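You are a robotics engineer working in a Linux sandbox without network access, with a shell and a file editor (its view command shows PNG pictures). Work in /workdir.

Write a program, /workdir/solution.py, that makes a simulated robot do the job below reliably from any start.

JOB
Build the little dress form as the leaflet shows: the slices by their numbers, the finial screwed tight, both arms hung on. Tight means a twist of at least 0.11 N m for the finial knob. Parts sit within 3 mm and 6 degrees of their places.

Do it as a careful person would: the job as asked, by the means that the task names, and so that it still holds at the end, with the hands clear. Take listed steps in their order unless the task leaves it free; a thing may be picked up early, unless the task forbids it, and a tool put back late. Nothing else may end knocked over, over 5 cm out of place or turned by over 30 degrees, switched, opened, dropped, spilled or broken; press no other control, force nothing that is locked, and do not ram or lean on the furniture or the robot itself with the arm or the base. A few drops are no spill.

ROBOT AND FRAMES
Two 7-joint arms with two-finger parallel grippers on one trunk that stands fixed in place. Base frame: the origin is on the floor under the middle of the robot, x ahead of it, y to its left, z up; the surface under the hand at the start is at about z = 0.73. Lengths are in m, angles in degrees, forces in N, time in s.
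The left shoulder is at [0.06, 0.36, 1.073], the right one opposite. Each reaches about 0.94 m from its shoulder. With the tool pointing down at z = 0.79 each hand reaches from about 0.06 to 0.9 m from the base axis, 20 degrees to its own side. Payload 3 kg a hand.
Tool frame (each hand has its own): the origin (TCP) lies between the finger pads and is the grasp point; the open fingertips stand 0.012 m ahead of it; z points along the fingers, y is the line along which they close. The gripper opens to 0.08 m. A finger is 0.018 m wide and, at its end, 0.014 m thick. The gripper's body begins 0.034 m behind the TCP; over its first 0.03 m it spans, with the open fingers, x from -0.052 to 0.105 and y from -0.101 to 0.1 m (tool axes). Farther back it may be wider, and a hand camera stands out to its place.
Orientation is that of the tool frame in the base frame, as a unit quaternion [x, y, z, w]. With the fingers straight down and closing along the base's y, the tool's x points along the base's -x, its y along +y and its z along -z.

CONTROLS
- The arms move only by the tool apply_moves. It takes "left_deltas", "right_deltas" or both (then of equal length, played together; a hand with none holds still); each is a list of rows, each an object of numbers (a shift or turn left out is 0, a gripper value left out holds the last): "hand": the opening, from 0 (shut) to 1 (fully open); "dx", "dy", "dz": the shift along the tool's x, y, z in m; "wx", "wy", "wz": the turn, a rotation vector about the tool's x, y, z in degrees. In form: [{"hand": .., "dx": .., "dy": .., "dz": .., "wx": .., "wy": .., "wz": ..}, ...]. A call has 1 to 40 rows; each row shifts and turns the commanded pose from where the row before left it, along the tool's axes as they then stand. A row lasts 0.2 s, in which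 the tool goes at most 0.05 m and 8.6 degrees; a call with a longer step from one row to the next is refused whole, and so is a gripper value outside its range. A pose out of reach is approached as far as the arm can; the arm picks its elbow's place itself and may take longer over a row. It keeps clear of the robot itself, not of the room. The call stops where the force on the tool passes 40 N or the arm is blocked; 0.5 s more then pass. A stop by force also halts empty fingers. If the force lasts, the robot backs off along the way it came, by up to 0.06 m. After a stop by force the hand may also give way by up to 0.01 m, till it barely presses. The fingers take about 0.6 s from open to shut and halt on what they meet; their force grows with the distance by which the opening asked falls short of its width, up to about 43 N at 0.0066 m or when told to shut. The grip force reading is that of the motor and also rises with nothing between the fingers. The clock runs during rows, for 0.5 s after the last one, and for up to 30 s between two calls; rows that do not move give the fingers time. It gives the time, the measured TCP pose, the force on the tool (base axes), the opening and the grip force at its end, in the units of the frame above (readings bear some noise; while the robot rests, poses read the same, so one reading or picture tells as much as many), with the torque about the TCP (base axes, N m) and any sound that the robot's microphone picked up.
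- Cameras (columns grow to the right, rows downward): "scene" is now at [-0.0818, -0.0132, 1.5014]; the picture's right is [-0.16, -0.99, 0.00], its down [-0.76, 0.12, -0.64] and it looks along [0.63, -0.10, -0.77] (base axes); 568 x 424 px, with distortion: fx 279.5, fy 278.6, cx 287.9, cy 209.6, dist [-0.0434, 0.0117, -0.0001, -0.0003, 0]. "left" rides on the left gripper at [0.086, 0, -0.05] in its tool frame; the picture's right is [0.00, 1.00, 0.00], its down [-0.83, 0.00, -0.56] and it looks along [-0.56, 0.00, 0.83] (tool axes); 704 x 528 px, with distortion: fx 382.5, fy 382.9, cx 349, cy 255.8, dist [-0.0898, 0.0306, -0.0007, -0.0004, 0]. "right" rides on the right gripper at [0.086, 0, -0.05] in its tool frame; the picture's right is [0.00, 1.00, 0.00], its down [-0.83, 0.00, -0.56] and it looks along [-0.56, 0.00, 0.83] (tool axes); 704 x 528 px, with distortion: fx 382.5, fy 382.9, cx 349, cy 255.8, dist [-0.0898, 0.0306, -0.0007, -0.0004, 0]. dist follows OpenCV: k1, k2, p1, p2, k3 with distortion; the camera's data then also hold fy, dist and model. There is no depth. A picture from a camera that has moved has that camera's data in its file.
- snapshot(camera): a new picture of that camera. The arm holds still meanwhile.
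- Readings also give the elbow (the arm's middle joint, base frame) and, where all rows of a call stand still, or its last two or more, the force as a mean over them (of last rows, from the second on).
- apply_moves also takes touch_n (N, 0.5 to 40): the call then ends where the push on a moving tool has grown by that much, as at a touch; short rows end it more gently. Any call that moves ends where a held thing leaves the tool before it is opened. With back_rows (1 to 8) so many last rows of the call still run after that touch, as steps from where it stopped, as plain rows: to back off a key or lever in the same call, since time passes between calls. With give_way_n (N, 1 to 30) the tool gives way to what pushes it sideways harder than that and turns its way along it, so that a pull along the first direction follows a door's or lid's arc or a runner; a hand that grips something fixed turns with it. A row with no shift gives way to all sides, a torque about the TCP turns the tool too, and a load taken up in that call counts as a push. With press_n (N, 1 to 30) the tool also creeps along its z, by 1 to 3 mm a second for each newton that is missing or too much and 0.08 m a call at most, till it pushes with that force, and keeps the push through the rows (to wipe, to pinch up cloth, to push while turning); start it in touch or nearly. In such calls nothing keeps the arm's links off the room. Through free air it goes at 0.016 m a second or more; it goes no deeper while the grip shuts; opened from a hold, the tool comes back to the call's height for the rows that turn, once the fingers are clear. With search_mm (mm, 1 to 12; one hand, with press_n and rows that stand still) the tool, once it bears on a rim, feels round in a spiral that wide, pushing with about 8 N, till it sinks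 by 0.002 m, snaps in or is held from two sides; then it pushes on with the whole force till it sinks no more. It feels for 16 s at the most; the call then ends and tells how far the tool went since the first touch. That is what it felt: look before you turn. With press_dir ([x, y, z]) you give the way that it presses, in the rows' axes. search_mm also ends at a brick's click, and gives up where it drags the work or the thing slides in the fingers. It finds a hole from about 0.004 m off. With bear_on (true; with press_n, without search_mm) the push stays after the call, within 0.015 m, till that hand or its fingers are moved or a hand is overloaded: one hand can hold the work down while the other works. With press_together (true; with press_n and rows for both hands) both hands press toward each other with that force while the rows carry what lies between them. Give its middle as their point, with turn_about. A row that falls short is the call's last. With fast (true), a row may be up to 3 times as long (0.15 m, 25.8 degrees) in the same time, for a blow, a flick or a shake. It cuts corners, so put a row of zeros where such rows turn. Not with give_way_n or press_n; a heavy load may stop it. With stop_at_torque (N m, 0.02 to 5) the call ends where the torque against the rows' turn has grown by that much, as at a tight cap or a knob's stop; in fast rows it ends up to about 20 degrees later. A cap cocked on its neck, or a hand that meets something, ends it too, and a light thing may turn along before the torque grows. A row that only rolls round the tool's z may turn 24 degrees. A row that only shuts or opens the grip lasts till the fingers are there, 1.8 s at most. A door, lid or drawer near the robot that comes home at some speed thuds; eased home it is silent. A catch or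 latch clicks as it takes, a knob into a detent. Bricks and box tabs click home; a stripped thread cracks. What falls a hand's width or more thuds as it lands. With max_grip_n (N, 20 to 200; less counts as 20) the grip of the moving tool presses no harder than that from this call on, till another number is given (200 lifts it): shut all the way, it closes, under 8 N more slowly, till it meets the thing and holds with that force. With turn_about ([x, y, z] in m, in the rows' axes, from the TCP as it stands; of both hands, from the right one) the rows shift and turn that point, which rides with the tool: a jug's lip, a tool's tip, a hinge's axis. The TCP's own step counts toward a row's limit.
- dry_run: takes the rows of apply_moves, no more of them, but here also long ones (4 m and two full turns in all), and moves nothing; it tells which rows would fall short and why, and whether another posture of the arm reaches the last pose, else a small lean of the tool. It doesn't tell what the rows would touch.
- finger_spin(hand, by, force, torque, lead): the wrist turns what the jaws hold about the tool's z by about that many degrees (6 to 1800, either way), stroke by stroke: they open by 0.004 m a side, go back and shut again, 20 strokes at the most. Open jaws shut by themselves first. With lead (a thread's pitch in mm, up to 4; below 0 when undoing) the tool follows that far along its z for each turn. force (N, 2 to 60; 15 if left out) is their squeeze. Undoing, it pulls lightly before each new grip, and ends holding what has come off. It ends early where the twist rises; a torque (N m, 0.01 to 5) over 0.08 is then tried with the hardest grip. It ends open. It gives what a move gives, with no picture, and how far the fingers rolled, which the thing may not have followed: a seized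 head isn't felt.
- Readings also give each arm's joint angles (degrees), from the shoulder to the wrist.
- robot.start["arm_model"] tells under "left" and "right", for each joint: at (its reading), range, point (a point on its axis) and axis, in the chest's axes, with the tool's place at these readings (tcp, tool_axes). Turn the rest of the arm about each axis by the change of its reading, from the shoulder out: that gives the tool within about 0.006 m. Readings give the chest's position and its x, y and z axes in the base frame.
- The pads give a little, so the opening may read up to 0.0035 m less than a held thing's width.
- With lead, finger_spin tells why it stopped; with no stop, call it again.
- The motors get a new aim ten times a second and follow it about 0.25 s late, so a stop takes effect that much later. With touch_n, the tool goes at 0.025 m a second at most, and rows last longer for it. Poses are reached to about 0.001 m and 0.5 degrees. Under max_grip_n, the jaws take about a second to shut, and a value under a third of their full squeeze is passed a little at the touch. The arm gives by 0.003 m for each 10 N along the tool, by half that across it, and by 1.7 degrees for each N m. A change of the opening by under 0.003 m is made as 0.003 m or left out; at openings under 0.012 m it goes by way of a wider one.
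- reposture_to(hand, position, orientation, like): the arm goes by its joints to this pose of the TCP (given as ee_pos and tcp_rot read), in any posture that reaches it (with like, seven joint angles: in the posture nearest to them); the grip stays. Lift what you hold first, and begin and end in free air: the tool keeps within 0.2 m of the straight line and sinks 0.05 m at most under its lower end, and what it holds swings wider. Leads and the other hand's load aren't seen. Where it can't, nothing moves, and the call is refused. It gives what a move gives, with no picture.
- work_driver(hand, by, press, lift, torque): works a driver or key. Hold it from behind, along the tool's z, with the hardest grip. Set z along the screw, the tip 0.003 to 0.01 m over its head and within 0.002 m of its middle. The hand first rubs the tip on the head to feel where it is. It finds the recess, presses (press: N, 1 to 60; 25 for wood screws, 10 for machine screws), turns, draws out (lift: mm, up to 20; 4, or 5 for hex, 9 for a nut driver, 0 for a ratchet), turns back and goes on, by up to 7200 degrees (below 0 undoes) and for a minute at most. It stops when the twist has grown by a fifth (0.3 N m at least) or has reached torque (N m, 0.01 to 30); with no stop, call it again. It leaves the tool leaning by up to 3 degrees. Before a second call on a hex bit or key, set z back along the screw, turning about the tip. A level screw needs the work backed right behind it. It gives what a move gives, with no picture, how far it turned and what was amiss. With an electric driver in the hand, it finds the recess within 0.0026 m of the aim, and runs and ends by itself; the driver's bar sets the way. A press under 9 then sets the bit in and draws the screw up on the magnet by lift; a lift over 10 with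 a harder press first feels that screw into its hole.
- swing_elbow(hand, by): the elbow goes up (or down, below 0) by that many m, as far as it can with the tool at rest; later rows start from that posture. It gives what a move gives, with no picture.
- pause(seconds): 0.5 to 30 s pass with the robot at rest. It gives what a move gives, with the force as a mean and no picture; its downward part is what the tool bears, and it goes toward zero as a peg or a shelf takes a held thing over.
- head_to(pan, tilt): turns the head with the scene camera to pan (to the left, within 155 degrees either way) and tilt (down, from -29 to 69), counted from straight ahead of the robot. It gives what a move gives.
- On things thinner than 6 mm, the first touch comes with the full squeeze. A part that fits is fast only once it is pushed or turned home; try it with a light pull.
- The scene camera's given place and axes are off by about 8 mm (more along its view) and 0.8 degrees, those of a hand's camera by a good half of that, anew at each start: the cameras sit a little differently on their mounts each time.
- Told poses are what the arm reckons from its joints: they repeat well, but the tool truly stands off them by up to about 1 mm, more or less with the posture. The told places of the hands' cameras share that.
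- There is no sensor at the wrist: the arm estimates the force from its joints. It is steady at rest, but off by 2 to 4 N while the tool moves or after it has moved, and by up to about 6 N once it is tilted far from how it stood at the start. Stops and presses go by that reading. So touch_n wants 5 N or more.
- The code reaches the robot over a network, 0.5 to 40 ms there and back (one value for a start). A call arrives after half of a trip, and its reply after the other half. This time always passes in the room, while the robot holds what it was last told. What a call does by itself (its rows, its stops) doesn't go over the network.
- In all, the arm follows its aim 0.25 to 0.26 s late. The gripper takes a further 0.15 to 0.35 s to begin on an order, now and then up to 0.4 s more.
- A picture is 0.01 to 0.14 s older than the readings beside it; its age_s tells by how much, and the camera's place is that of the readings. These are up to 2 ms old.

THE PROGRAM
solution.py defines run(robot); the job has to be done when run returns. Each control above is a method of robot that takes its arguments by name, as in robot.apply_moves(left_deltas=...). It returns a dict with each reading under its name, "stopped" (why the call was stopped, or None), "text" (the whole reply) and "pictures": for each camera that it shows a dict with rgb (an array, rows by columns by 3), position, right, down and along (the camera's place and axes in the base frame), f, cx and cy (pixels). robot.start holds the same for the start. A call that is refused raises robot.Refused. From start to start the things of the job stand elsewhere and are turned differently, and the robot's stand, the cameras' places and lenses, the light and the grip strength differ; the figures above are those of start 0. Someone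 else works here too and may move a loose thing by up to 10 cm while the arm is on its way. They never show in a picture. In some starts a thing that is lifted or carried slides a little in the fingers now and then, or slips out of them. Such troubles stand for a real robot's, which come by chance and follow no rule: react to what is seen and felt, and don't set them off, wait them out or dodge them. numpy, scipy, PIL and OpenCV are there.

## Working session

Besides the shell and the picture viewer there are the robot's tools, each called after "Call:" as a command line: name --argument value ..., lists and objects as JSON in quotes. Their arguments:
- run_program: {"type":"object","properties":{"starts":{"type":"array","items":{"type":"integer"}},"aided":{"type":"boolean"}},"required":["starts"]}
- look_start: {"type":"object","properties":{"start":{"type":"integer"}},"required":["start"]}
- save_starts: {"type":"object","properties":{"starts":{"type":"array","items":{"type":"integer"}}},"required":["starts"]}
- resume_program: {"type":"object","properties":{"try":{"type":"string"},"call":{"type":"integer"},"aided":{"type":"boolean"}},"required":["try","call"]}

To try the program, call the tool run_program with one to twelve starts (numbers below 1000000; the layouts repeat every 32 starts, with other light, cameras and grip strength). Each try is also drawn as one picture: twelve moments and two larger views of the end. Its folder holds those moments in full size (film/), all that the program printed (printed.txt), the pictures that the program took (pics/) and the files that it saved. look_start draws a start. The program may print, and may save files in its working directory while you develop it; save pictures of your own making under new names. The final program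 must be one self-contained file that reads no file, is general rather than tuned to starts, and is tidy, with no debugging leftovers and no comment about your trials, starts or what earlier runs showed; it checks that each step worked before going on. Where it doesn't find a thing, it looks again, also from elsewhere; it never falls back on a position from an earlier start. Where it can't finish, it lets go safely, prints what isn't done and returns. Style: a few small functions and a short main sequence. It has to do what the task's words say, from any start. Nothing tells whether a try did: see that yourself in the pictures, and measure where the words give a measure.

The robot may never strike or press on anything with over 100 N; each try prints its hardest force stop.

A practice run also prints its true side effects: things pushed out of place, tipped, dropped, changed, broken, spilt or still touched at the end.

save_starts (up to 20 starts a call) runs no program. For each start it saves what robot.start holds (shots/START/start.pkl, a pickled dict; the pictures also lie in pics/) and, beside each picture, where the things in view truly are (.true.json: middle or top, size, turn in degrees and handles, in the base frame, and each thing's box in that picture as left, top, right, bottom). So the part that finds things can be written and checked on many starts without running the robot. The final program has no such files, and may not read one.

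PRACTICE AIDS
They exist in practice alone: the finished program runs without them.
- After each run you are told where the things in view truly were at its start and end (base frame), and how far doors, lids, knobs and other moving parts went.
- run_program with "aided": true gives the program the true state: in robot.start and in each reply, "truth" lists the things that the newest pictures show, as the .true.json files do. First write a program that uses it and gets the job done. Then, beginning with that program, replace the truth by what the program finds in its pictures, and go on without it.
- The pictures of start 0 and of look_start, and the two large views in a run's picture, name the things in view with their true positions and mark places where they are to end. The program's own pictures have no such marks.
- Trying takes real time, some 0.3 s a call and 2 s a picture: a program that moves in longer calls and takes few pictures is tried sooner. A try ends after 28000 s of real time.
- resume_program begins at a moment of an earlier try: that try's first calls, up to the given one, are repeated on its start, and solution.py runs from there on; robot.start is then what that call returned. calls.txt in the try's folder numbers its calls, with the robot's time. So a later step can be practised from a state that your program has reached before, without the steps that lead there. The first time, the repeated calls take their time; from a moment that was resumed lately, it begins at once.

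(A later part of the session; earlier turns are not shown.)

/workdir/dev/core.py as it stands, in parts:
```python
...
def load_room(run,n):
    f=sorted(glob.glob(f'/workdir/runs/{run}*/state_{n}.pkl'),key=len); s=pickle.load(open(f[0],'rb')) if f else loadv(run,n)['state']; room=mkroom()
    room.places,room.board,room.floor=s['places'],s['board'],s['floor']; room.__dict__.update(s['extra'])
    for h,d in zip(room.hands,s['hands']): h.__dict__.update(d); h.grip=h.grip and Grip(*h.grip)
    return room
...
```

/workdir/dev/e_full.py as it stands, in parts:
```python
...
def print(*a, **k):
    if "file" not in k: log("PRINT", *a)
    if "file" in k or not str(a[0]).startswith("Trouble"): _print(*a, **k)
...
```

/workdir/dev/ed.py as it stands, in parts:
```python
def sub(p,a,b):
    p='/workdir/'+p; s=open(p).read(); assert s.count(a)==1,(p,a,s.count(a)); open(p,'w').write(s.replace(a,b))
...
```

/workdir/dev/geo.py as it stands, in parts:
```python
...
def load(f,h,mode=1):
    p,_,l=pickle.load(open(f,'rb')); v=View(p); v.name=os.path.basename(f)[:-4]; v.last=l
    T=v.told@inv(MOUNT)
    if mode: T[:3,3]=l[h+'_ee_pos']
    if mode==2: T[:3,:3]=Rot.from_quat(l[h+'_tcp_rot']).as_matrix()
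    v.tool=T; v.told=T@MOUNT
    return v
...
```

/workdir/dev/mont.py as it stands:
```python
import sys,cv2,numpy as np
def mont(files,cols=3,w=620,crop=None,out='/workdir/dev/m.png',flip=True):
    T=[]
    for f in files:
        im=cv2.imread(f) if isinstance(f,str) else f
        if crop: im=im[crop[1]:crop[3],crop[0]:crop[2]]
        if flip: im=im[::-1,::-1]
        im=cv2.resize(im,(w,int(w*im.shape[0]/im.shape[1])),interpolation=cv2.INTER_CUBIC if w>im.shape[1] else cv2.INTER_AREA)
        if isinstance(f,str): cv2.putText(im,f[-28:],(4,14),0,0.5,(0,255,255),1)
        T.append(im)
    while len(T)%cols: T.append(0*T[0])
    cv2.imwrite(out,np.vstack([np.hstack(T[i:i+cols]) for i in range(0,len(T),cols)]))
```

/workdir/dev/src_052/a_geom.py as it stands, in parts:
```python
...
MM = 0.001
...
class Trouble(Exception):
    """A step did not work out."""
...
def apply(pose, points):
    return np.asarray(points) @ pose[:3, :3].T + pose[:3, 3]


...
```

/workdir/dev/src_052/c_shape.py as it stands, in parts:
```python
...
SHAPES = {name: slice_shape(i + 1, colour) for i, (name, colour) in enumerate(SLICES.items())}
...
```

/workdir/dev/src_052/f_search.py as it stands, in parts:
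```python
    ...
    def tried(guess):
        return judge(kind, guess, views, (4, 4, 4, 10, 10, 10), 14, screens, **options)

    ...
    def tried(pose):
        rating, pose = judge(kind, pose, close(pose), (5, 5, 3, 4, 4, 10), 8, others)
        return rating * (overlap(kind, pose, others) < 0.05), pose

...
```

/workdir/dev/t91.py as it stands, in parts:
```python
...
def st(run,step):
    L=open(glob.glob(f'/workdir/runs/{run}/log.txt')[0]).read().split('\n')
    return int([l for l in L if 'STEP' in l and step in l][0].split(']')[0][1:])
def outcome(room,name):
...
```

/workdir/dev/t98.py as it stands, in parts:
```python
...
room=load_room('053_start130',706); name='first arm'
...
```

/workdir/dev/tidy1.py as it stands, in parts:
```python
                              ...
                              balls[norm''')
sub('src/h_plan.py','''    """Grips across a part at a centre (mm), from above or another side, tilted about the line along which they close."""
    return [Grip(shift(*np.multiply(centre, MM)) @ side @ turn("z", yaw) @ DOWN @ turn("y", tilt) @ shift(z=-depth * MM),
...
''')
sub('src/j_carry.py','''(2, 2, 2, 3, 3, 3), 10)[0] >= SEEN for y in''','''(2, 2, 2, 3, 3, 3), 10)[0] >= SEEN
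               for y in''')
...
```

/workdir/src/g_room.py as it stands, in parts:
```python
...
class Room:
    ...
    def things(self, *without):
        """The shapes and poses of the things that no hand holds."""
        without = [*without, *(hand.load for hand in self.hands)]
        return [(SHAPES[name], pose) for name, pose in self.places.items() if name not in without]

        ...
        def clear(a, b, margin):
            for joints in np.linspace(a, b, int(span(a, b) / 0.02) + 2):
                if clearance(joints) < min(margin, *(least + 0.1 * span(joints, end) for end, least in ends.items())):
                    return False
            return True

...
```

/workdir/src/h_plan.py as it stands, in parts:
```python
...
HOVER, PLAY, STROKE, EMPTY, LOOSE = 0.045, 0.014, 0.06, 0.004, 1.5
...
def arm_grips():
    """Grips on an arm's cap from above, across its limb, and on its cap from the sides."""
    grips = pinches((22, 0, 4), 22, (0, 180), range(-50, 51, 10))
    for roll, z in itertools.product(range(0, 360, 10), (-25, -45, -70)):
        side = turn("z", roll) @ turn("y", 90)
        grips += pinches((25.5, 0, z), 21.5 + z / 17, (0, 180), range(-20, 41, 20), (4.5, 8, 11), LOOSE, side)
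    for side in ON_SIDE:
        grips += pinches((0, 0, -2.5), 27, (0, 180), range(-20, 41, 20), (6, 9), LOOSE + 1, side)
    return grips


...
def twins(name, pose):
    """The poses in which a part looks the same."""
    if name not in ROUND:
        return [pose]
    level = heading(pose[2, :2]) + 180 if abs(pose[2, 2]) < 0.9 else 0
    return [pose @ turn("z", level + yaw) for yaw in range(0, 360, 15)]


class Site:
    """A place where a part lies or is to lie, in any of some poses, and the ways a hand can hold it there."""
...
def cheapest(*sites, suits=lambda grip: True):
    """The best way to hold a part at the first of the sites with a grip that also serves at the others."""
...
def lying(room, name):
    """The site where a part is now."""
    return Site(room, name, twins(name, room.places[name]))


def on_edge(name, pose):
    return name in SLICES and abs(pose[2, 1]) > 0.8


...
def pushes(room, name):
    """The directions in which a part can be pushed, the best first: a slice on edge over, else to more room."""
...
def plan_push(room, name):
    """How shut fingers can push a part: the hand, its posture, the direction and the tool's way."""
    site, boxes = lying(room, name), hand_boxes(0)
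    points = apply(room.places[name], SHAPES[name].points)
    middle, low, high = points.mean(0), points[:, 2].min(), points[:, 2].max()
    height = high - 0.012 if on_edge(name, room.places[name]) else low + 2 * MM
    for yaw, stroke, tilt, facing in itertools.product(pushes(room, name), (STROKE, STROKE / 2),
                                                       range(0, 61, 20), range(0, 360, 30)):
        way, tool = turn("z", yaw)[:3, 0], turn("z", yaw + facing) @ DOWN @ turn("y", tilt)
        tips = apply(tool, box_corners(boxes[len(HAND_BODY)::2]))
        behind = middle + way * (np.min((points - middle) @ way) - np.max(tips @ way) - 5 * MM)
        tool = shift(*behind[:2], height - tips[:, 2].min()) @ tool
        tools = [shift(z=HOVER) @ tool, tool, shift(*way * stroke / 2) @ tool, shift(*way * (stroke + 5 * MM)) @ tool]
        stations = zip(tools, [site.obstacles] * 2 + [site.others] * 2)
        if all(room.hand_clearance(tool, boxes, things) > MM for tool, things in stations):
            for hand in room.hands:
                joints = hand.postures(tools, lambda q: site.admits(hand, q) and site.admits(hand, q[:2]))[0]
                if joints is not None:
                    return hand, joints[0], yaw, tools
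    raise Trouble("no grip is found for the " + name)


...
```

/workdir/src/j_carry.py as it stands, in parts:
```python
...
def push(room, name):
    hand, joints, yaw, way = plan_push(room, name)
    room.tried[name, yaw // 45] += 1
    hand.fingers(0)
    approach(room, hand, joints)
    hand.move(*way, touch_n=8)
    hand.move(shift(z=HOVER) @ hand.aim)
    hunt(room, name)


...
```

```bash
cd /workdir/dev; cat t100.py; echo ------; cat t99.py; echo -----; cat t91.py; echo ----; cat core.py; ls X | head -50; cat mk.sh; cat e8.py
```

```text
from core import *
from t91 import st,outcome
name=sys.argv[1]; rng=np.random.default_rng(int(sys.argv[2])); T0=time.time(); res=Counter()
runs=[os.path.basename(d) for d in sorted(glob.glob('/workdir/runs/05[23]_*'))]
while time.time()-T0<float(sys.argv[3]):
    run=rng.choice(runs)
    try: room=load_room(run,st(run,'mounting the '+name))
    except IndexError: continue
    for h in room.hands: h.joints=h.rest
    a,b=room.places[name][:3,3],room.places['stand'][:3,3]; sh=SHAPES[name]
    p=a+(b-a)*rng.uniform(0,1.1)+rng.normal(0,.09 if name=='finial' else .05,3); p[2]=.75
    rests=KINDS[name][1][:2] if name in ARMS+ROUND else KINDS[name][1]
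    k=rng.integers(len(rests)); P=settled(sh,shift(*p)@turn('z',rng.uniform(0,360))@rests[k]@shift(*-sh.middle),room.board)
    P=about(apply(P,sh.middle),screw(rng.normal(0,(.0005,.0005,.0007,.025,.025,0))))@P
    pts=apply(P,sh.sparse)
    if apply(inv(room.board),p)[0]<TABLE_FRONT+.01 or any((s.depth(apply(inv(q),pts))>0).any() for s,q in room.things(name)): continue
    l=apply(inv(room.places['leaflet']),p)
    if l[0]>-.1 and abs(l[1])<.22: continue
    room.places[name]=P; room.tried.clear(); t0=time.time(); o=outcome(room,name); res[o]+=1
    if 'X' in o:
        print(run,'rest',k,'board',apply(inv(room.board),p)[:2].round(3),'from stand',(p-b)[:2].round(3),o,'%.0fs'%(time.time()-t0),flush=True)
        pickle.dump((run,name,P),open('X/%s_%s_%d.pkl'%(name[:6].replace(' ',''),sys.argv[2],sum(res.values())),'wb'))
print(name,res)
------
import glob,re,numpy as np,collections
C=collections.defaultdict(collections.Counter)
for f in sorted(glob.glob('/workdir/runs/0[3-9]*/log.txt')):
    T=open(f).read(); L=T.split('\n'); name=None; run=f.split('/')[-2]; last=None
    if 'tossed' in T or 'STEP' not in T: continue
    ev=[]
    for i,l in enumerate(L):
        m=re.search(r'TAKE (.*?) (left|right) w(\d+)',l)
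        if m:
            n,w=m.group(1),int(m.group(3)); last=np.zeros(6)
            name='arm' if 'arm' in n else n+str(w) if n=='shoulder' else n if n in('stand','neck','disc','finial') else 'pegs' if w in(38,11) else 'body'
        if 'fingers 0 {\'max' in l and ': 20}' not in l and name: ev.append((name,'n'))
        m=re.search(r'   hold \[(.*)\]',l)
        if m and last is not None:
            h=np.array(m.group(1).split(),float); d=h-last; last=h
            if abs(d[2])>2.5: ev.append((name,'slide'))
        if 'left the tool' in l and 'ASSUME' not in l: ev.append((name,'drop'))
    if any(e[1]=='drop' for e in ev) or True:
        for n,k in ev: C[n][k]+=1
for n,c in C.items(): print(n,dict(c))
-----
from core import *
def st(run,step):
    L=open(glob.glob(f'/workdir/runs/{run}/log.txt')[0]).read().split('\n')
    return int([l for l in L if 'STEP' in l and step in l][0].split(']')[0][1:])
def outcome(room,name):
    s=''
    for _ in range(5):
        goal=Site(room,name,seats(room,name))
        if plan_fetch(lying(room,name),goal): return s+'D'
        if plan_stopover(room,name,goal): return s+'S'
        try: h,j,yaw,way=plan_push(room,name)
        except Trouble: return s+'X'
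        room.tried[name,yaw//45]+=1
        room.places[name]=settled(SHAPES[name],shift(*(way[-1]-way[1])[:3,3]*0.92)@room.places[name],room.board); s+='p'
    return s+'X'
if __name__=='__main__':
  for run in sys.argv[1:]:
    room=load_room(run,st(run,'mounting the finial')); rng=np.random.default_rng(0)
    for h in room.hands: h.joints=h.rest
    S=room.places['stand']; print(run,'stand',S[:3,3],'board',room.board[:3,3],'leaflet',room.places['leaflet'][:3,3],flush=True)
    for dx in np.arange(.24,-.2,-.04):
        row=[]
        for dy in np.arange(.24,-.25,-.04):
            p=settled(SHAPES['finial'],shift(*(S[:3,3]+(dx,dy,0)))@turn('z',rng.uniform(0,360))@turn('y',rng.choice([90,77.5]))@shift(*-SHAPES['finial'].middle),room.board)
            b=apply(inv(room.board),p[:3,3]); l=apply(inv(room.places['leaflet']),p[:3,3])
            if np.hypot(dx,dy)<.078 or b[0]<TABLE_FRONT or (l[0]>-.108 and abs(l[1])<.22) or overlap('finial',p,room.things('finial'))>0: row.append('.'); continue
            room.places['finial']=p; room.tried.clear(); row.append(outcome(room,'finial'))
        print('%5.2f'%dx,' '.join('%4s'%r for r in row),flush=True)
----
import glob,os,pickle,time,sys
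_files=[f for f in sorted(glob.glob('/workdir/src/[a-y]_*.py'))]
exec(compile(''.join(open(f).read() for f in _files),'all','exec'))
from mont import mont
np.set_printoptions(suppress=True,precision=2,linewidth=200)
def overlay(v,items,size=None,zoom=None,screens=(),out=600):
    """items: list of (shape,pose[,color])"""
    pts=[v.project(apply(it[1],v.outline(it[0],it[1],screens)[0])) for it in items]
    allp=np.concatenate(pts) if sum(map(len,pts)) else np.array([[0,0],[700,520.]])
    c=(allp.min(0)+allp.max(0))/2; s=size or np.ptp(allp,axis=0).max()*1.15+16; k=out/s
    A=np.array([[k,0,out/2-k*c[0]],[0,k,out/2-k*c[1]]])
    im=cv2.warpAffine(np.ascontiguousarray(v.rgb[...,::-1]).clip(0,255).astype(np.uint8),A,(out,out),flags=cv2.INTER_CUBIC)
    for it,p in zip(items,pts):
        for q in p: cv2.circle(im,tuple(int(round(x*8)) for x in A@np.r_[q,1]),8,it[2] if len(it)>2 else (255,255,0),-1,cv2.LINE_AA,3)
    return im
def tpose(t,name=None):
    sh=SHAPES[name]
    return shift(*t['centre'])@turn('z',t['yaw'])@shift(*-sh.middle)
def diff(a,b,shape=None):
    m=np.zeros(3) if shape is None else shape.middle
    return np.r_[(apply(a,m)-apply(b,m))*1e3,np.degrees(unscrew(a@inv(b))[3:])]
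def tcp(l,h):
    T=shift(*l[h+'_ee_pos']); T[:3,:3]=Rotation.from_quat(l[h+'_tcp_rot']).as_matrix(); return T
def hand_view(h,pic,l,corr=np.eye(4)):
    T=placed(told_pose(pic)@inv(MOUNT),np.array(l[h+'_ee_pos'])); g=l[h+'_finger_gap']/2
    return View(pic,T@MOUNT@corr,None,[(FINGER,T@turn('z',a)@shift(y=g)) for a in (0,180)])
KEY={'neck':'form neck','disc':'neck disc','stand':'dress form stand','arm':'form arm','board':'green work','leaflet':'dress form leaflet'}
def tr(truth,n): return [t for t in truth if t['name'].startswith(KEY.get(n,n))]
STARTS=[1,4,5,8,9,11,15,16,20,25,26,28]
def old_survey(s):
    out,truth=pickle.load(open(f'/workdir/runs/007_start{s}/survey.pkl','rb')); C=pickle.load(open('/workdir/dev/cal.pkl','rb'))[s]
    V=[hand_view(*o,C[o[0]+'c']) for o in out[1:]]; sv=View(out[0][1],told_pose(out[0][1])); B=C['leftB']
    sv.pose=B@inv(fit(SHAPES['board'],find_board([sv]),[sv],(20,20,10,1,1,2))[0])@sv.pose
    for W in (V[:5],V[5:],[sv]):
        c=colour_cast(W,B)
        for v in W: v.cast=c
    return sv,V,B,truth
def loadv(run,n):
    d=pickle.load(open(sorted(glob.glob(f'/workdir/runs/{run}*/v/{n}.pkl'),key=len)[0],'rb')); p=d['pic']; p['rgb']=cv2.imdecode(p['rgb'],1)
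    d['v']=View(p,d['pose'],d['cast'],[(FINGER,d['tool']@turn('z',a)@shift(y=d['gap']/2)) for a in (0,180)])
    d['hand']=d['state']['hands'][d['side']=='right']; d['places']=d['state']['places']
    return d
def mkhand(side):
    h=Hand.__new__(Hand); Arm.__init__(h,1 if side=='left' else -1); h.side=side; h.gap=.08; h.load=None; h.joints=h.rest; return h
def mkroom():
    R=Room.__new__(Room); R.hands=[mkhand('left'),mkhand('right')]; R.places,R.mounted,R.tried,R.begun={},[],Counter(),set(); return R
def load_room(run,n):
    f=sorted(glob.glob(f'/workdir/runs/{run}*/state_{n}.pkl'),key=len); s=pickle.load(open(f[0],'rb')) if f else loadv(run,n)['state']; room=mkroom()
    room.places,room.board,room.floor=s['places'],s['board'],s['floor']; room.__dict__.update(s['extra'])
    for h,d in zip(room.hands,s['hands']): h.__dict__.update(d); h.grip=h.grip and Grip(*h.grip)
    return room
def calls(run): return sorted(int(f[:-4]) for f in os.listdir(sorted(glob.glob(f'/workdir/runs/{run}*/v'),key=len)[0]))
def load_survey(run):
    C=calls(run); H=next(h for h in (loadv(run,n)['state']['hands'] for n in C[8:]) if h[1]['cast'] is not None); V=[]; T={}
    for n in C:
        d=loadv(run,n)
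        if d['state']['hands'][1]['cast'] is not None and d['state']['floor']<.8: break
        h=H[d['side']=='right']; v=d['v']; v.pose=d['tool']@h['mount']; v.cast=h['cast']; V.append(v); T.update({t['name']:t for t in d['truth']})
    return V,d['state']['board'],list(T.values())
def why(S,h,g,pose=None):
    R=S.room; pose=S.poses[0] if pose is None else pose; tool=pose@g.pose
    tools=[st@g.pose for st in way_to(S.name,pose)]; boxes=hand_boxes(min(g.width+PLAY,.08)); o={}
    for n,P in R.places.items():
        b=np.c_[apply(P,SHAPES[n].points),np.full(len(SHAPES[n].points),0 if n==S.name else SHAPES[n].spacing)]; fl=R.floor; R.floor=0
        c=[R.hand_clearance(t,boxes,b) for t in tools]; R.floor=fl
        if min(c)<.008: o[n]=(np.array(c)*1e3).round(1)
    q,st=h.postures(tools)
    return 'z%s floor %.1f %s IK %s arm %s'%(tool[:3,2].round(2),1e3*R.hand_clearance(tools[-1],boxes,np.zeros((0,4))),o,q is not None,q is not None and round(1e3*R.arm_clearance(h.forward(q[-1]),S.others)))
first_1_103.pkl
first_1_117.pkl
first_1_15.pkl
first_1_22.pkl
first_1_29.pkl
first_1_38.pkl
first_1_68.pkl
first_1_92.pkl
first_1_97.pkl
second_2_105.pkl
second_2_109.pkl
second_2_110.pkl
second_2_34.pkl
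second_2_5.pkl
second_2_64.pkl
second_2_80.pkl
second_2_83.pkl
#!/bin/bash
# usage: mk.sh [devfiles...]   -> /workdir/solution.py
cd /workdir/dev; cat ../src/[a-y]_*.py "$@" > /workdir/solution.py
python3 -m py_compile /workdir/solution.py

@guarded
def run(robot):
    if robot.start["time"] == 0: return _run(Proxy(robot))
    path, first = open("/workdir/dev/resume.txt").read().split("\n")[:2]
    robot, room = start(robot, "/workdir/runs/" + path)
    for step in list(STEPS)[list(STEPS).index(first):]: persist(room, STEPS[step])
    persist(room, stand_clear)
```

```bash
cd /workdir/dev; cat t98.py; cat > t101.py <<'E'
from core import *
from t91 import st,outcome
for f in sorted(glob.glob('X/%s*.pkl'%sys.argv[1])):
    run,name,P=pickle.load(open(f,'rb')); room=load_room(run,st(run,'mounting the '+name))
    for h in room.hands: h.joints=h.rest
    room.places[name]=P; room.tried.clear(); t0=time.time()
    p=apply(P,SHAPES[name].middle); b=room.places['stand'][:3,3]
    out=[]
    for m in (.4,-1,-2.5):
        s=Site(room,name,twins(name,P),m*MM); r=cheapest(s); out.append(bool(r))
    print(f,run,'board',apply(inv(room.board),p).round(3),'from stand',(p-b)[:2].round(3),'dir',P[:3,2].round(2),P[:3,0].round(2),out,len(pushes(room,name)),outcome(room,name),'%.0fs'%(time.time()-t0),flush=True)
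E
(python3 t101.py first > o1.txt 2>&1 &) ; python3 t101.py second > o2.txt 2>&1; sleep 15; cat o1.txt o2.txt
```

```text
from core import *
room=load_room('053_start130',706); name='first arm'
for h in room.hands: h.joints=h.rest
S=lying(room,name)
for h in room.hands:
    out=[]; print(h.side,'reaches',[(round(g.width*1e3),round(g.cost,1)) for g in GRIPS[name] if S.reach(h,g)])
    for g in GRIPS[name]:
        for pose in S.poses:
            tool=pose@g.pose
            wrist = norm(tool[:3, 3] - WRIST[2] * tool[:3, 2] - h.shoulder)
            if tool[2, 2] > 0.1 or abs(tool[2, 1]) > 0.45 or wrist > 0.8: continue
            tools=[st@g.pose for st in way_to(name,pose)]
            c=min(room.hand_clearance(t,hand_boxes(g.width+PLAY),S.obstacles) for t in tools)
            out.append((c,g,pose))
    out.sort(key=lambda o:-o[0])
    print(h.side,len(out))
    for c,g,pose in out[:14]: print(round(c*1e3,1),round(g.width*1e3),round(g.cost,1),(g.pose[:3,3]*1e3).round(),why(S,h,g,pose))
print(pushes(room,name))
X/first_1_103.pkl 052_start114 board [0.09 0.   0.01] from stand [0.08 0.01] dir [ 0.4   0.92 -0.03] [ 0.92 -0.4   0.02] [False, False, False] 12 X 8s
X/first_1_117.pkl 052_start123 board [ 0.19 -0.12  0.  ] from stand [ 0.11 -0.08] dir [-0.21  0.98  0.01] [ 0.98  0.21 -0.01] [False, False, False] 5 X 6s
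X/first_1_15.pkl 052_start118 board [ 0.16 -0.36  0.01] from stand [ 0.15 -0.36] dir [-0.26  0.97  0.02] [-0.97 -0.26 -0.  ] [False, False, False] 11 X 5s
X/first_1_22.pkl 052_start118 board [ 0.1  -0.29  0.01] from stand [ 0.08 -0.29] dir [-0.74  0.68  0.01] [ 0.68  0.74 -0.03] [False, True, True] 10 pppppX 16s
X/first_1_29.pkl 053_start152 board [0.08 0.09 0.01] from stand [0.09 0.02] dir [ 0.26 -0.96  0.01] [-0.96 -0.26 -0.05] [False, False, False] 11 X 8s
X/first_1_38.pkl 052_start122 board [ 0.16 -0.15  0.  ] from stand [ 0.1  -0.18] dir [ 0.83 -0.56  0.01] [-0.56 -0.83 -0.01] [False, True, True] 12 X 6s
X/first_1_68.pkl 052_start122 board [ 0.16 -0.01  0.  ] from stand [ 0.09 -0.04] dir [ 0.53 -0.85 -0.01] [0.85 0.53 0.02] [False, False, False] 5 X 6s
X/first_1_92.pkl 052_start117 board [ 0.07 -0.32  0.01] from stand [ 0.06 -0.3 ] dir [-0.44 -0.9  -0.02] [-0.9   0.44 -0.02] [False, True, True] 13 X 6s
X/first_1_97.pkl 053_start131 board [ 0.18 -0.07  0.  ] from stand [ 0.13 -0.1 ] dir [-0.37 -0.92  0.11] [-0.87  0.39  0.32] [False, False, False] 13 X 6s
X/second_2_105.pkl 052_start115 board [ 0.1  -0.11  0.01] from stand [ 0.04 -0.11] dir [0.97 0.26 0.03] [ 0.26 -0.97 -0.01] [False, False, True] 17 pX 8s
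X/second_2_109.pkl 053_start129 board [ 0.17 -0.03  0.01] from stand [ 0.1  -0.02] dir [-0.65 -0.71  0.27] [ 0.66 -0.7  -0.27] [False, False, False] 5 X 6s
X/second_2_110.pkl 052_start112 board [ 0.11 -0.42  0.  ] from stand [ 0.09 -0.44] dir [-0.41 -0.91  0.01] [ 0.91 -0.41  0.06] [False, False, True] 13 X 5s
X/second_2_34.pkl 052_start115 board [ 0.06 -0.37  0.01] from stand [ 0.   -0.37] dir [-0.33  0.94 -0.02] [-0.94 -0.33 -0.01] [False, False, False] 14 X 6s
X/second_2_5.pkl 052_start118 board [ 0.15 -0.45  0.  ] from stand [ 0.13 -0.45] dir [-0.86 -0.51 -0.01] [ 0.51 -0.86 -0.  ] [False, False, True] 19 ppX 11s
X/second_2_64.pkl 052_start112 board [ 0.07 -0.42  0.  ] from stand [ 0.05 -0.44] dir [-0.89 -0.46 -0.05] [ 0.45 -0.89  0.03] [False, True, True] 12 X 6s
X/second_2_80.pkl 053_start133 board [0.04 0.11 0.01] from stand [0.02 0.09] dir [ 1.    0.02 -0.03] [-0.02  1.    0.01] [False, True, True] 13 X 8s
X/second_2_83.pkl 052_start122 board [ 0.11 -0.27  0.01] from stand [ 0.05 -0.3 ] dir [ 1.   -0.07  0.01] [-0.07 -1.   -0.01] [False, True, True] 10 pX 8s
```

```bash
cd /workdir; cat src/c_shape.py; sed -n 1,101p src/b_hand.py
```

```text
# ---------------------------------------------------------------- the look of things (in mm)

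def oval(a, front, back, z, count=32):
    """The outline of a slice; its front is toward -y."""
    around = np.arange(count) * 2 * np.pi / count
    x, y = (np.sign(v) * abs(v) ** 0.8 for v in (np.cos(around), np.sin(around)))
    return np.c_[a * x, np.where(y < 0, front, back) * y, np.full(count, z)]


def lathe(*profile, x=0.0, y=0.0, count=20):
    """The points of a round body, from its (radius, height) pairs."""
    around = np.arange(count) * 2 * np.pi / count
    return np.array([(x + r * np.cos(a), y + r * np.sin(a), z) for r, z in profile for a in around])


def block(xs, ys, zs):
    return np.array(list(itertools.product(xs, ys, zs)), float)


def square(half, zs, x=0.0):
    return block((x - half, x + half), (-half, half), zs)


class Shape:
    """Convex pieces, each a material and its corners, with points along their edges and skin."""

    def __init__(self, pieces, spacing=1.5):
        self.spacing, self.planes, edges, skin = spacing * MM, [], [], []
        for material, corners in pieces:
            hull = ConvexHull(corners * MM)
            self.planes.append(np.unique(hull.equations.round(7), axis=0))
            edges += self.edge_points(hull, self.spacing)
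            skin += [(*row, material) for row in self.skin_points(hull, 1.6 * self.spacing)]
        self.edges = np.array(edges)
        skin = list(itertools.compress(skin, self.depth(np.array([row[0] for row in skin])) < 2e-5))
        self.points, self.normals, self.materials = (np.array(column) for column in zip(*skin))
        self.corners = np.concatenate([corners for _, corners in pieces]) * MM
        self.boxes = np.array([(corners.min(0), corners.max(0)) for _, corners in pieces]) * MM
        self.box = np.array([self.corners.min(0), self.corners.max(0)])
        self.middle, self.radius = self.box.mean(0), norm(np.ptp(self.box, axis=0)) / 2
        self.cell = min(self.radius / 8, 0.015)
        few = np.unique((self.points / self.cell).round(), axis=0, return_index=True)[1]
        self.sparse, self.core = self.points[few], (self.points - 3 * MM * self.normals)[few]

    @staticmethod
    def edge_points(hull, spacing):
        """Rows of a point, the way its edge runs and the normals of the faces beside it."""
        rows = []
        for face, corner in np.ndindex(hull.neighbors.shape):
            normals = hull.equations[[face, hull.neighbors[face, corner]], :3]
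            if face < hull.neighbors[face, corner] and normals[0] @ normals[1] < 0.99999:
                a, b = hull.points[np.delete(hull.simplices[face], corner)]
                count = max(1, round(norm(b - a) / spacing))
                rows += [(a + (b - a) * (i + 0.5) / count, unit(b - a), *normals) for i in range(count)]
        return rows

    @staticmethod
    def skin_points(hull, spacing):
        """Evenly spread points on the faces, each with its normal."""
        a, b, c = hull.points[hull.simplices].transpose(1, 0, 2)
        areas = np.cumsum(norm(np.cross(b - a, c - a), axis=1)) / 2
        face = np.searchsorted(areas, np.arange(0, areas[-1], spacing ** 2))
        shares = np.outer(np.arange(len(face)), (0.7549, 0.5698)) % 1
        u, v = np.where(shares.sum(1, keepdims=True) > 1, 1 - shares, shares).T[..., None]
        return zip(a[face] + u * (b - a)[face] + v * (c - a)[face], hull.equations[face, :3])

    def depth(self, points):
        """How deep the points lie inside."""
        return -np.min([(points @ p[:, :3].T + p[:, 3]).max(1) for p in self.planes], axis=0)

    def hides(self, eye, points, slack=0.4 * MM):
        """Which of the points the shape hides from the eye."""
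        hidden, length = np.zeros(len(points), bool), norm(points - eye, axis=1)
        for planes in self.planes:
            rate = (points - eye) @ planes[:, :3].T + 1e-12
            cross = -(planes[:, :3] @ eye + planes[:, 3] + 5e-5) / rate
            enter = np.where(rate < 0, cross, 0).max(1)
            hidden |= (enter < np.where(rate > 0, cross, 9).min(1)) & (enter < 1 - slack / length)
        return hidden


OUTLINES = np.array([(43, 26, 29), (44, 27, 30), (40, 25, 27), (32, 22, 21), (33, 23, 21),
                     (37, 29, 23), (40, 33, 25), (46, 25, 24), (50, 19, 20)], float)
SLICES = {"hem": "purple", "hip": "blue", "belly": "teal", "waist": "red",
          "midriff": "lime", "rib": "orange", "bust": "pink", "shoulder": "yellow"}


def pegs(z):
    return [("wood", lathe((r, z), (r, z + 6.7), (r - 1.2, z + 7.9), x=x)) for x, r in ((14, 5.65), (-14, 3.85))]


def slice_shape(number, colour):
    def section(z, extra=0.0):
        return oval(*(OUTLINES[number - 1] * (20 - z) + OUTLINES[number] * z) / 20 + extra, z)

    pieces = [("linen", np.r_[section(0), section(20)]),
              (colour, np.r_[section(7.1, 0.2), section(12.7, 0.2)])]
    pieces += [("black", lathe((r, -0.1), (r, 1), x=x)) for x, r in ((14, 5.9), (-14, 4.1))]
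    if number < len(SLICES):
        return Shape(pieces + pegs(20) + [(colour, lathe((7.4, 19), (7.4, 20.1), y=-12.5))])
    return Shape(pieces + [("black", square(4.3, (19, 20.1), x)) for x in (-37, 37)]
                 + [("wood", square(6, (20, 30))), (colour, lathe((7.4, 19), (7.4, 20.1), x=-19))])


SHAPES = {name: slice_shape(i + 1, colour) for i, (name, colour) in enumerate(SLICES.items())}
SHAPES["stand"] = Shape([("walnut", np.r_[oval(*OUTLINES[0], 68), oval(*OUTLINES[0], 75)]),
                         ("black", lathe((65, 0), (65, 8), (14, 20), count=40)),
                         ("black", lathe((9, 20), (9, 68)))] + pegs(75))
NECK = [("linen", lathe((15.5, 0), (12.45, 26), count=32)), ("black", square(6.25, (-0.1, 1))),
        ("brass", lathe((2.95, 26), (2.95, 38.5), (2.1, 39.8), count=12))]
SHAPES["neck"] = Shape(NECK)
SHAPES["disc"] = Shape([("walnut", lathe((14.35, 0), (14.35, 4.6), count=32))])
SHAPES["neck with disc"] = Shape(NECK + [("walnut", lathe((14.35, 26), (14.35, 30.6), count=32))])
SHAPES["finial"] = Shape([("brass", lathe((7.8, 0), (7.5, 3), (5, 6))),
                          ("brass", lathe((5, 6), (10.5, 11.1), (11, 20), (5.9, 26.4), (0.3, 29))),
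                          ("brass", lathe((3.2, -0.1), (3.2, 1), count=12))])
ARMS = ("first arm", "second arm")
SHAPES[ARMS[0]] = SHAPES[ARMS[1]] = Shape([
    ("linen", np.concatenate([lathe((1.5, 0), (3.7, 2), (4.4, 5.5), (3.7, 9), (1.5, 11), x=x, y=y, count=8)
                              for x in (-3.9, 27) for y in (-5.4, 5.4)])),
    ("linen", lathe((8, 7), (11, 3), (8.5, -82), (7.5, -85), (5.5, -86.4), x=25.5)),
    ("wood", square(4, (-16, 1)))])
SHAPES["board"] = Shape([("green", block((-165, 165), (-440, 440), (-9, 0)))], 8)
SHAPES["rack"] = Shape([("wood", np.r_[oval(50, 12, 12, 0), oval(50, 12, 12, 95)])], 2)
SHAPES["leaflet"] = Shape([("paper", np.r_[block((-96, -93), (-210, 210), (4,)), block((43, 46), (-210, 210), (265,))]),
                           ("paper", block((-96, 96), (-210, 210), (0, 3)))], 5)
FINGER = Shape([("black", block((-10, 10), (-0.5, 15.5), (-7, 13))),
                ("paper", np.r_[block((-10, 10), (7, 16), (-5,)), block((-12, 12), (11, 29), (-24, -40))])], 6)


# ---------------------------------------------------------------- the hands

MOUNT = shift(0.086, 0, -0.05) @ turn("y", -34.2) @ turn("z", 90)


def told_pose(picture):
    pose = shift(*picture["position"])
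    pose[:3, :3] = Rotation.from_matrix(np.c_[picture["right"], picture["down"], picture["along"]]).as_matrix()
    return pose


def glide(poses, step):
    """The poses of straight moves from each pose to the next, one for each row."""
    rows = []
    for start, goal in zip(poses, poses[1:]):
        way, spin = goal[:3, 3] - start[:3, 3], unscrew(inv(start) @ goal)[3:]
        count = int(np.ceil(max(norm(way) / step, np.degrees(norm(spin)) / 6, 1e-3)))
        rows += [shift(*share * way) @ start @ screw(np.r_[0, 0, 0, share * spin])
                 for share in np.arange(1, count + 1) / count]
    return rows


def rows_through(poses):
    steps = [unscrew(inv(a) @ b) for a, b in zip(poses, poses[1:])]
    return [dict(zip(("dx", "dy", "dz", "wx", "wy", "wz"),
                     np.r_[step[:3], np.degrees(step[3:])].tolist())) for step in steps]


class Hand(Arm):
    """One arm with its gripper and camera; load is the part it holds, and hold that part's pose in the tool frame."""

    def __init__(self, robot, side):
        super().__init__(1 if side == "left" else -1)
        self.robot, self.side = robot, side
        self.mount, self.cast, self.board = MOUNT, None, None
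        self.load, self.hold, self.grip = None, None, None
        self.read(robot.start)
        self.aim = self.pose

    def read(self, reply):
        self.reply, self.stopped = reply, reply["stopped"]
        self.pose = shift(*reply[self.side + "_ee_pos"])
        self.pose[:3, :3] = Rotation.from_quat(reply[self.side + "_tcp_rot"]).as_matrix()
        self.joints = np.array(reply[self.side + "_joint angles"])
        self.gap = reply[self.side + "_finger_gap"]

    def play(self, rows, **options):
        self.read(self.robot.apply_moves(**{self.side + "_deltas": rows}, **options))

    def move(self, *goals, step=0.02, rest=1, **options):
        """Goes straight through the poses and stands still for some rows; True if nothing stopped it."""
        poses = [self.aim] + glide([self.aim, *goals], step)
        self.play(rows_through(poses + poses[-1:] * rest), **options)
        self.aim = self.pose if self.stopped or "press_n" in options else poses[-1]
        return not self.stopped

    def assume(self, joints, splits=3):
        """Goes to a posture by the joints; where that is refused, in shorter stages, and at last in a straight line."""
        goal = self.forward(joints)[2]
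        try:
            self.read(self.robot.reposture_to(hand=self.side, position=goal[:3, 3].tolist(), like=joints.tolist(),
                                              orientation=Rotation.from_matrix(goal[:3, :3]).as_quat().tolist()))
        except self.robot.Refused:
            if splits:
                self.assume((self.joints + joints) / 2, splits - 1)
                self.assume(joints, splits - 1)
            else:
                self.move(goal)
        arrived = not self.stopped and apart(self.pose, goal) < 0.01
        self.aim = goal if arrived else self.pose
        if not arrived:
            raise Trouble("the %s arm did not get to its posture" % self.side)

    def fingers(self, gap, **options):
        for _ in range(2):
            self.play([{"hand": float(np.clip(gap / 0.08, 0, 1))}], **options)
            if not self.stopped:
                break
            self.aim = self.pose

    def spin(self, **options):
        """Turns what is between the fingers; True if the twist stopped it."""
        self.read(self.robot.finger_spin(hand=self.side, **options))
        self.aim = self.pose
        return "twist" in (self.stopped or "")

    def squashed(self):
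        """The pose of the held part; one of linen and foam is narrower between the fingers."""
        least = 0.7 if "linen" in SHAPES[self.load].materials else 1
        return self.pose @ stretch((0, 1, 0), np.clip((self.gap + MM) / self.grip.width, least, 1)) @ self.hold

    def finger_shapes(self):
        return [(FINGER, self.pose @ turn("z", yaw) @ shift(y=self.gap / 2)) for yaw in (0, 180)]

    def look(self):
        self.read(self.robot.pause(seconds=0.5))
        picture = self.robot.snapshot(camera=self.side)["pictures"][self.side]
        self.pose = placed(told_pose(picture) @ inv(MOUNT), self.pose[:3, 3])
        return View(picture, self.pose @ self.mount, self.cast, self.finger_shapes())
```

```bash
cd /workdir/dev; cat ed.py; cat > p40.py <<'E'
from ed import *
sub('src/h_plan.py','''    height = high - 0.012 if on_edge(name, room.places[name]) else low + 2 * MM
    for yaw, stroke, tilt, facing in itertools.product(pushes(room, name), (STROKE, STROKE / 2),
                                                       range(0, 61, 20), range(0, 360, 30)):
''','''    heights = [high - 0.012] if on_edge(name, room.places[name]) else low + (high - low) * np.array([0.15, 0.35, 0.6])
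    for yaw, stroke, height, tilt, facing in itertools.product(pushes(room, name), (STROKE, STROKE / 2), heights,
                                                               range(0, 61, 20), range(0, 360, 30)):
''')
E
python3 p40.py; (python3 t101.py first > o1.txt 2>&1 &) ; python3 t101.py second > o2.txt 2>&1; sleep 25; cat o1.txt o2.txt
```

```text
def sub(p,a,b):
    p='/workdir/'+p; s=open(p).read(); assert s.count(a)==1,(p,a,s.count(a)); open(p,'w').write(s.replace(a,b))
def between(p,a,b,new):
    p='/workdir/'+p; s=open(p).read(); i=s.index(a); j=s.index(b,i+1) if b else len(s); open(p,'w').write(s[:i]+new+s[j:])
X/first_1_103.pkl 052_start114 board [0.09 0.   0.01] from stand [0.08 0.01] dir [ 0.4   0.92 -0.03] [ 0.92 -0.4   0.02] [False, False, False] 12 ppX 20s
X/first_1_117.pkl 052_start123 board [ 0.19 -0.12  0.  ] from stand [ 0.11 -0.08] dir [-0.21  0.98  0.01] [ 0.98  0.21 -0.01] [False, False, False] 5 pX 12s
X/first_1_15.pkl 052_start118 board [ 0.16 -0.36  0.01] from stand [ 0.15 -0.36] dir [-0.26  0.97  0.02] [-0.97 -0.26 -0.  ] [False, False, False] 11 X 8s
X/first_1_22.pkl 052_start118 board [ 0.1  -0.29  0.01] from stand [ 0.08 -0.29] dir [-0.74  0.68  0.01] [ 0.68  0.74 -0.03] [False, True, True] 10 pS 14s
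X/first_1_29.pkl 053_start152 board [0.08 0.09 0.01] from stand [0.09 0.02] dir [ 0.26 -0.96  0.01] [-0.96 -0.26 -0.05] [False, False, False] 11 pS 17s
X/first_1_38.pkl 052_start122 board [ 0.16 -0.15  0.  ] from stand [ 0.1  -0.18] dir [ 0.83 -0.56  0.01] [-0.56 -0.83 -0.01] [False, True, True] 12 pD 10s
X/first_1_68.pkl 052_start122 board [ 0.16 -0.01  0.  ] from stand [ 0.09 -0.04] dir [ 0.53 -0.85 -0.01] [0.85 0.53 0.02] [False, False, False] 5 X 8s
X/first_1_92.pkl 052_start117 board [ 0.07 -0.32  0.01] from stand [ 0.06 -0.3 ] dir [-0.44 -0.9  -0.02] [-0.9   0.44 -0.02] [False, True, True] 13 ppD 17s
X/first_1_97.pkl 053_start131 board [ 0.18 -0.07  0.  ] from stand [ 0.13 -0.1 ] dir [-0.37 -0.92  0.11] [-0.87  0.39  0.32] [False, False, False] 13 ppX 18s
X/second_2_105.pkl 052_start115 board [ 0.1  -0.11  0.01] from stand [ 0.04 -0.11] dir [0.97 0.26 0.03] [ 0.26 -0.97 -0.01] [False, False, True] 17 pS 13s
X/second_2_109.pkl 053_start129 board [ 0.17 -0.03  0.01] from stand [ 0.1  -0.02] dir [-0.65 -0.71  0.27] [ 0.66 -0.7  -0.27] [False, False, False] 5 X 8s
X/second_2_110.pkl 052_start112 board [ 0.11 -0.42  0.  ] from stand [ 0.09 -0.44] dir [-0.41 -0.91  0.01] [ 0.91 -0.41  0.06] [False, False, True] 13 ppppD 15s
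X/second_2_34.pkl 052_start115 board [ 0.06 -0.37  0.01] from stand [ 0.   -0.37] dir [-0.33  0.94 -0.02] [-0.94 -0.33 -0.01] [False, False, False] 14 pS 13s
X/second_2_5.pkl 052_start118 board [ 0.15 -0.45  0.  ] from stand [ 0.13 -0.45] dir [-0.86 -0.51 -0.01] [ 0.51 -0.86 -0.  ] [False, False, True] 19 ppS 15s
X/second_2_64.pkl 052_start112 board [ 0.07 -0.42  0.  ] from stand [ 0.05 -0.44] dir [-0.89 -0.46 -0.05] [ 0.45 -0.89  0.03] [False, True, True] 12 ppS 19s
X/second_2_80.pkl 053_start133 board [0.04 0.11 0.01] from stand [0.02 0.09] dir [ 1.    0.02 -0.03] [-0.02  1.    0.01] [False, True, True] 13 pS 19s
X/second_2_83.pkl 052_start122 board [ 0.11 -0.27  0.01] from stand [ 0.05 -0.3 ] dir [ 1.   -0.07  0.01] [-0.07 -1.   -0.01] [False, True, True] 10 pS 13s
```

```bash
cd /workdir/dev; cat > p41.py <<'E'
from ed import *
sub('src/h_plan.py','''    """The site where a part is now."""
    return Site(room, name, twins(name, room.places[name]))
''','''    """The site where a part is now; each time that no grip was found, the hand may come closer to things."""
    return Site(room, name, twins(name, room.places[name]), (0.4 - min(room.tried[name], 3)) * MM)
''')
sub('src/h_plan.py','''                    return hand, joints[0], yaw, tools
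    raise Trouble("no grip is found for the " + name)
''','''                    return hand, joints[0], yaw, tools
''')
sub('src/h_plan.py','''    """How shut fingers can push a part: the hand, its posture, the direction and the tool's way."""''','''    """How shut fingers can push a part, if at all: the hand, its posture, the direction and the tool's way."""''')
sub('src/h_plan.py','''things) > MM for tool, things in stations):''','''things) > site.margin + 0.6 * MM for tool, things in stations):''')
sub('src/j_carry.py','''    hand, joints, yaw, way = plan_push(room, name)
''','''    plan = plan_push(room, name)
    if not plan:
        room.tried[name] += 1
        raise Trouble("no grip is found for the " + name)
    hand, joints, yaw, way = plan
''')
sub('src/h_plan.py','''range(-20, 41, 20), (4.5, 8, 11), LOOSE, side)''','''range(-20, 41, 20), (4.5, 8, 11, 13), LOOSE, side)''')
sub('src/h_plan.py','''range(-20, 41, 20), (6, 9), LOOSE + 1, side)''','''range(-20, 41, 20), (6, 9, 12), LOOSE + 1, side)''')
sub('dev/t91.py','''        try: h,j,yaw,way=plan_push(room,name)
        except Trouble: return s+'X'
''','''        pl=plan_push(room,name)
        if not pl:
            room.tried[name]+=1; s+='r'
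            if room.tried[name]>3: return s+'X'
            continue
        h,j,yaw,way=pl
''')
sub('dev/t91.py','for _ in range(5):','for _ in range(9):')
E
python3 p41.py; (python3 t101.py first > o1.txt 2>&1 &) ; python3 t101.py second > o2.txt 2>&1; sleep 60; cut -c1-75,125- o1.txt o2.txt
```

```text
X/first_1_103.pkl 052_start114 board [0.09 0.   0.01] from stand [0.08 0.01lse, False, False] 12 pprrrrX 54s
X/first_1_117.pkl 052_start123 board [ 0.19 -0.12  0.  ] from stand [ 0.11 ] [False, False, False] 5 prrrrX 32s
X/first_1_15.pkl 052_start118 board [ 0.16 -0.36  0.01] from stand [ 0.15 - [False, False, False] 11 rrrrX 26s
X/first_1_22.pkl 052_start118 board [ 0.1  -0.29  0.01] from stand [ 0.08 - [True, True, True] 10 S 14s
X/first_1_29.pkl 053_start152 board [0.08 0.09 0.01] from stand [0.09 0.02]se, False, True] 11 pS 26s
X/first_1_38.pkl 052_start122 board [ 0.16 -0.15  0.  ] from stand [ 0.1  - [True, True, True] 12 D 4s
X/first_1_68.pkl 052_start122 board [ 0.16 -0.01  0.  ] from stand [ 0.09 -alse, False, False] 5 rrrrX 29s
X/first_1_92.pkl 052_start117 board [ 0.07 -0.32  0.01] from stand [ 0.06 - [True, True, True] 13 D 6s
X/second_2_105.pkl 052_start115 board [ 0.1  -0.11  0.01] from stand [ 0.04[False, False, True] 17 pS 22s
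X/second_2_109.pkl 053_start129 board [ 0.17 -0.03  0.01] from stand [ 0.1 7] [False, False, False] 5 rrrrX 30s
X/second_2_110.pkl 052_start112 board [ 0.11 -0.42  0.  ] from stand [ 0.096] [True, True, True] 13 S 16s
X/second_2_34.pkl 052_start115 board [ 0.06 -0.37  0.01] from stand [ 0.   ] [False, False, False] 14 pS 19s
X/second_2_5.pkl 052_start118 board [ 0.15 -0.45  0.  ] from stand [ 0.13 - [True, True, True] 19 S 19s
X/second_2_64.pkl 052_start112 board [ 0.07 -0.42  0.  ] from stand [ 0.05 ] [False, True, True] 12 ppS 29s
X/second_2_80.pkl 053_start133 board [0.04 0.11 0.01] from stand [0.02 0.09ue, True, True] 13 S 15s
X/second_2_83.pkl 052_start122 board [ 0.11 -0.27  0.01] from stand [ 0.05 ] [False, True, True] 10 pS 21s
```

```bash
cd /workdir/dev; python3 t99.py; grep -h "left the tool" /workdir/runs/05[0-3]*/log.txt | grep -v ASSUME | cut -c1-220 | head -40
```

```text
body {'n': 91, 'slide': 3, 'drop': 2}
pegs {'n': 433, 'drop': 4}
shoulder12 {'n': 80, 'slide': 3, 'drop': 7}
neck {'n': 82, 'slide': 7, 'drop': 4}
disc {'n': 72, 'drop': 1}
finial {'n': 98, 'slide': 1, 'drop': 5}
arm {'n': 156, 'slide': 3, 'drop': 6}
stand {'n': 48, 'drop': 2, 'slide': 1}
shoulder49 {'n': 1}
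[163]    reposture_to stopped (left hand): the held thing left the tool; the commanded pose is now the measured one
[433]    reposture_to heard: thud | stopped (right hand): the held thing left the tool; the commanded pose is now the measured one
[622]    reposture_to heard: thud | stopped (right hand): the held thing left the tool; the commanded pose is now the measured one
[768]    reposture_to heard: thud | stopped (right hand): the held thing left the tool; the commanded pose is now the measured one
[336]    reposture_to heard: thud | stopped (left hand): the held thing left the tool; the commanded pose is now the measured one
[368]    reposture_to stopped (right hand): the held thing left the tool; the commanded pose is now the measured one
[562]    reposture_to heard: thud | stopped (right hand): the held thing left the tool; the commanded pose is now the measured one
[389]    apply_moves stopped in row 5 (left hand): the held thing left the tool; the commanded pose is now the measured one
[633]    reposture_to heard: thud | stopped (right hand): the held thing left the tool; the commanded pose is now the measured one
[327]    apply_moves stopped in row 5 (left hand): the held thing left the tool; the commanded pose is now the measured one
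[402]    apply_moves heard: thud | stopped in row 4 (right hand): the held thing left the tool; the commanded pose is now the measured one
[348]    reposture_to stopped (right hand): the held thing left the tool; the commanded pose is now the measured one
[565]    reposture_to heard: thud | stopped (right hand): the held thing left the tool; the commanded pose is now the measured one
[431]    reposture_to heard: thud | stopped (left hand): the held thing left the tool; the commanded pose is now the measured one
```

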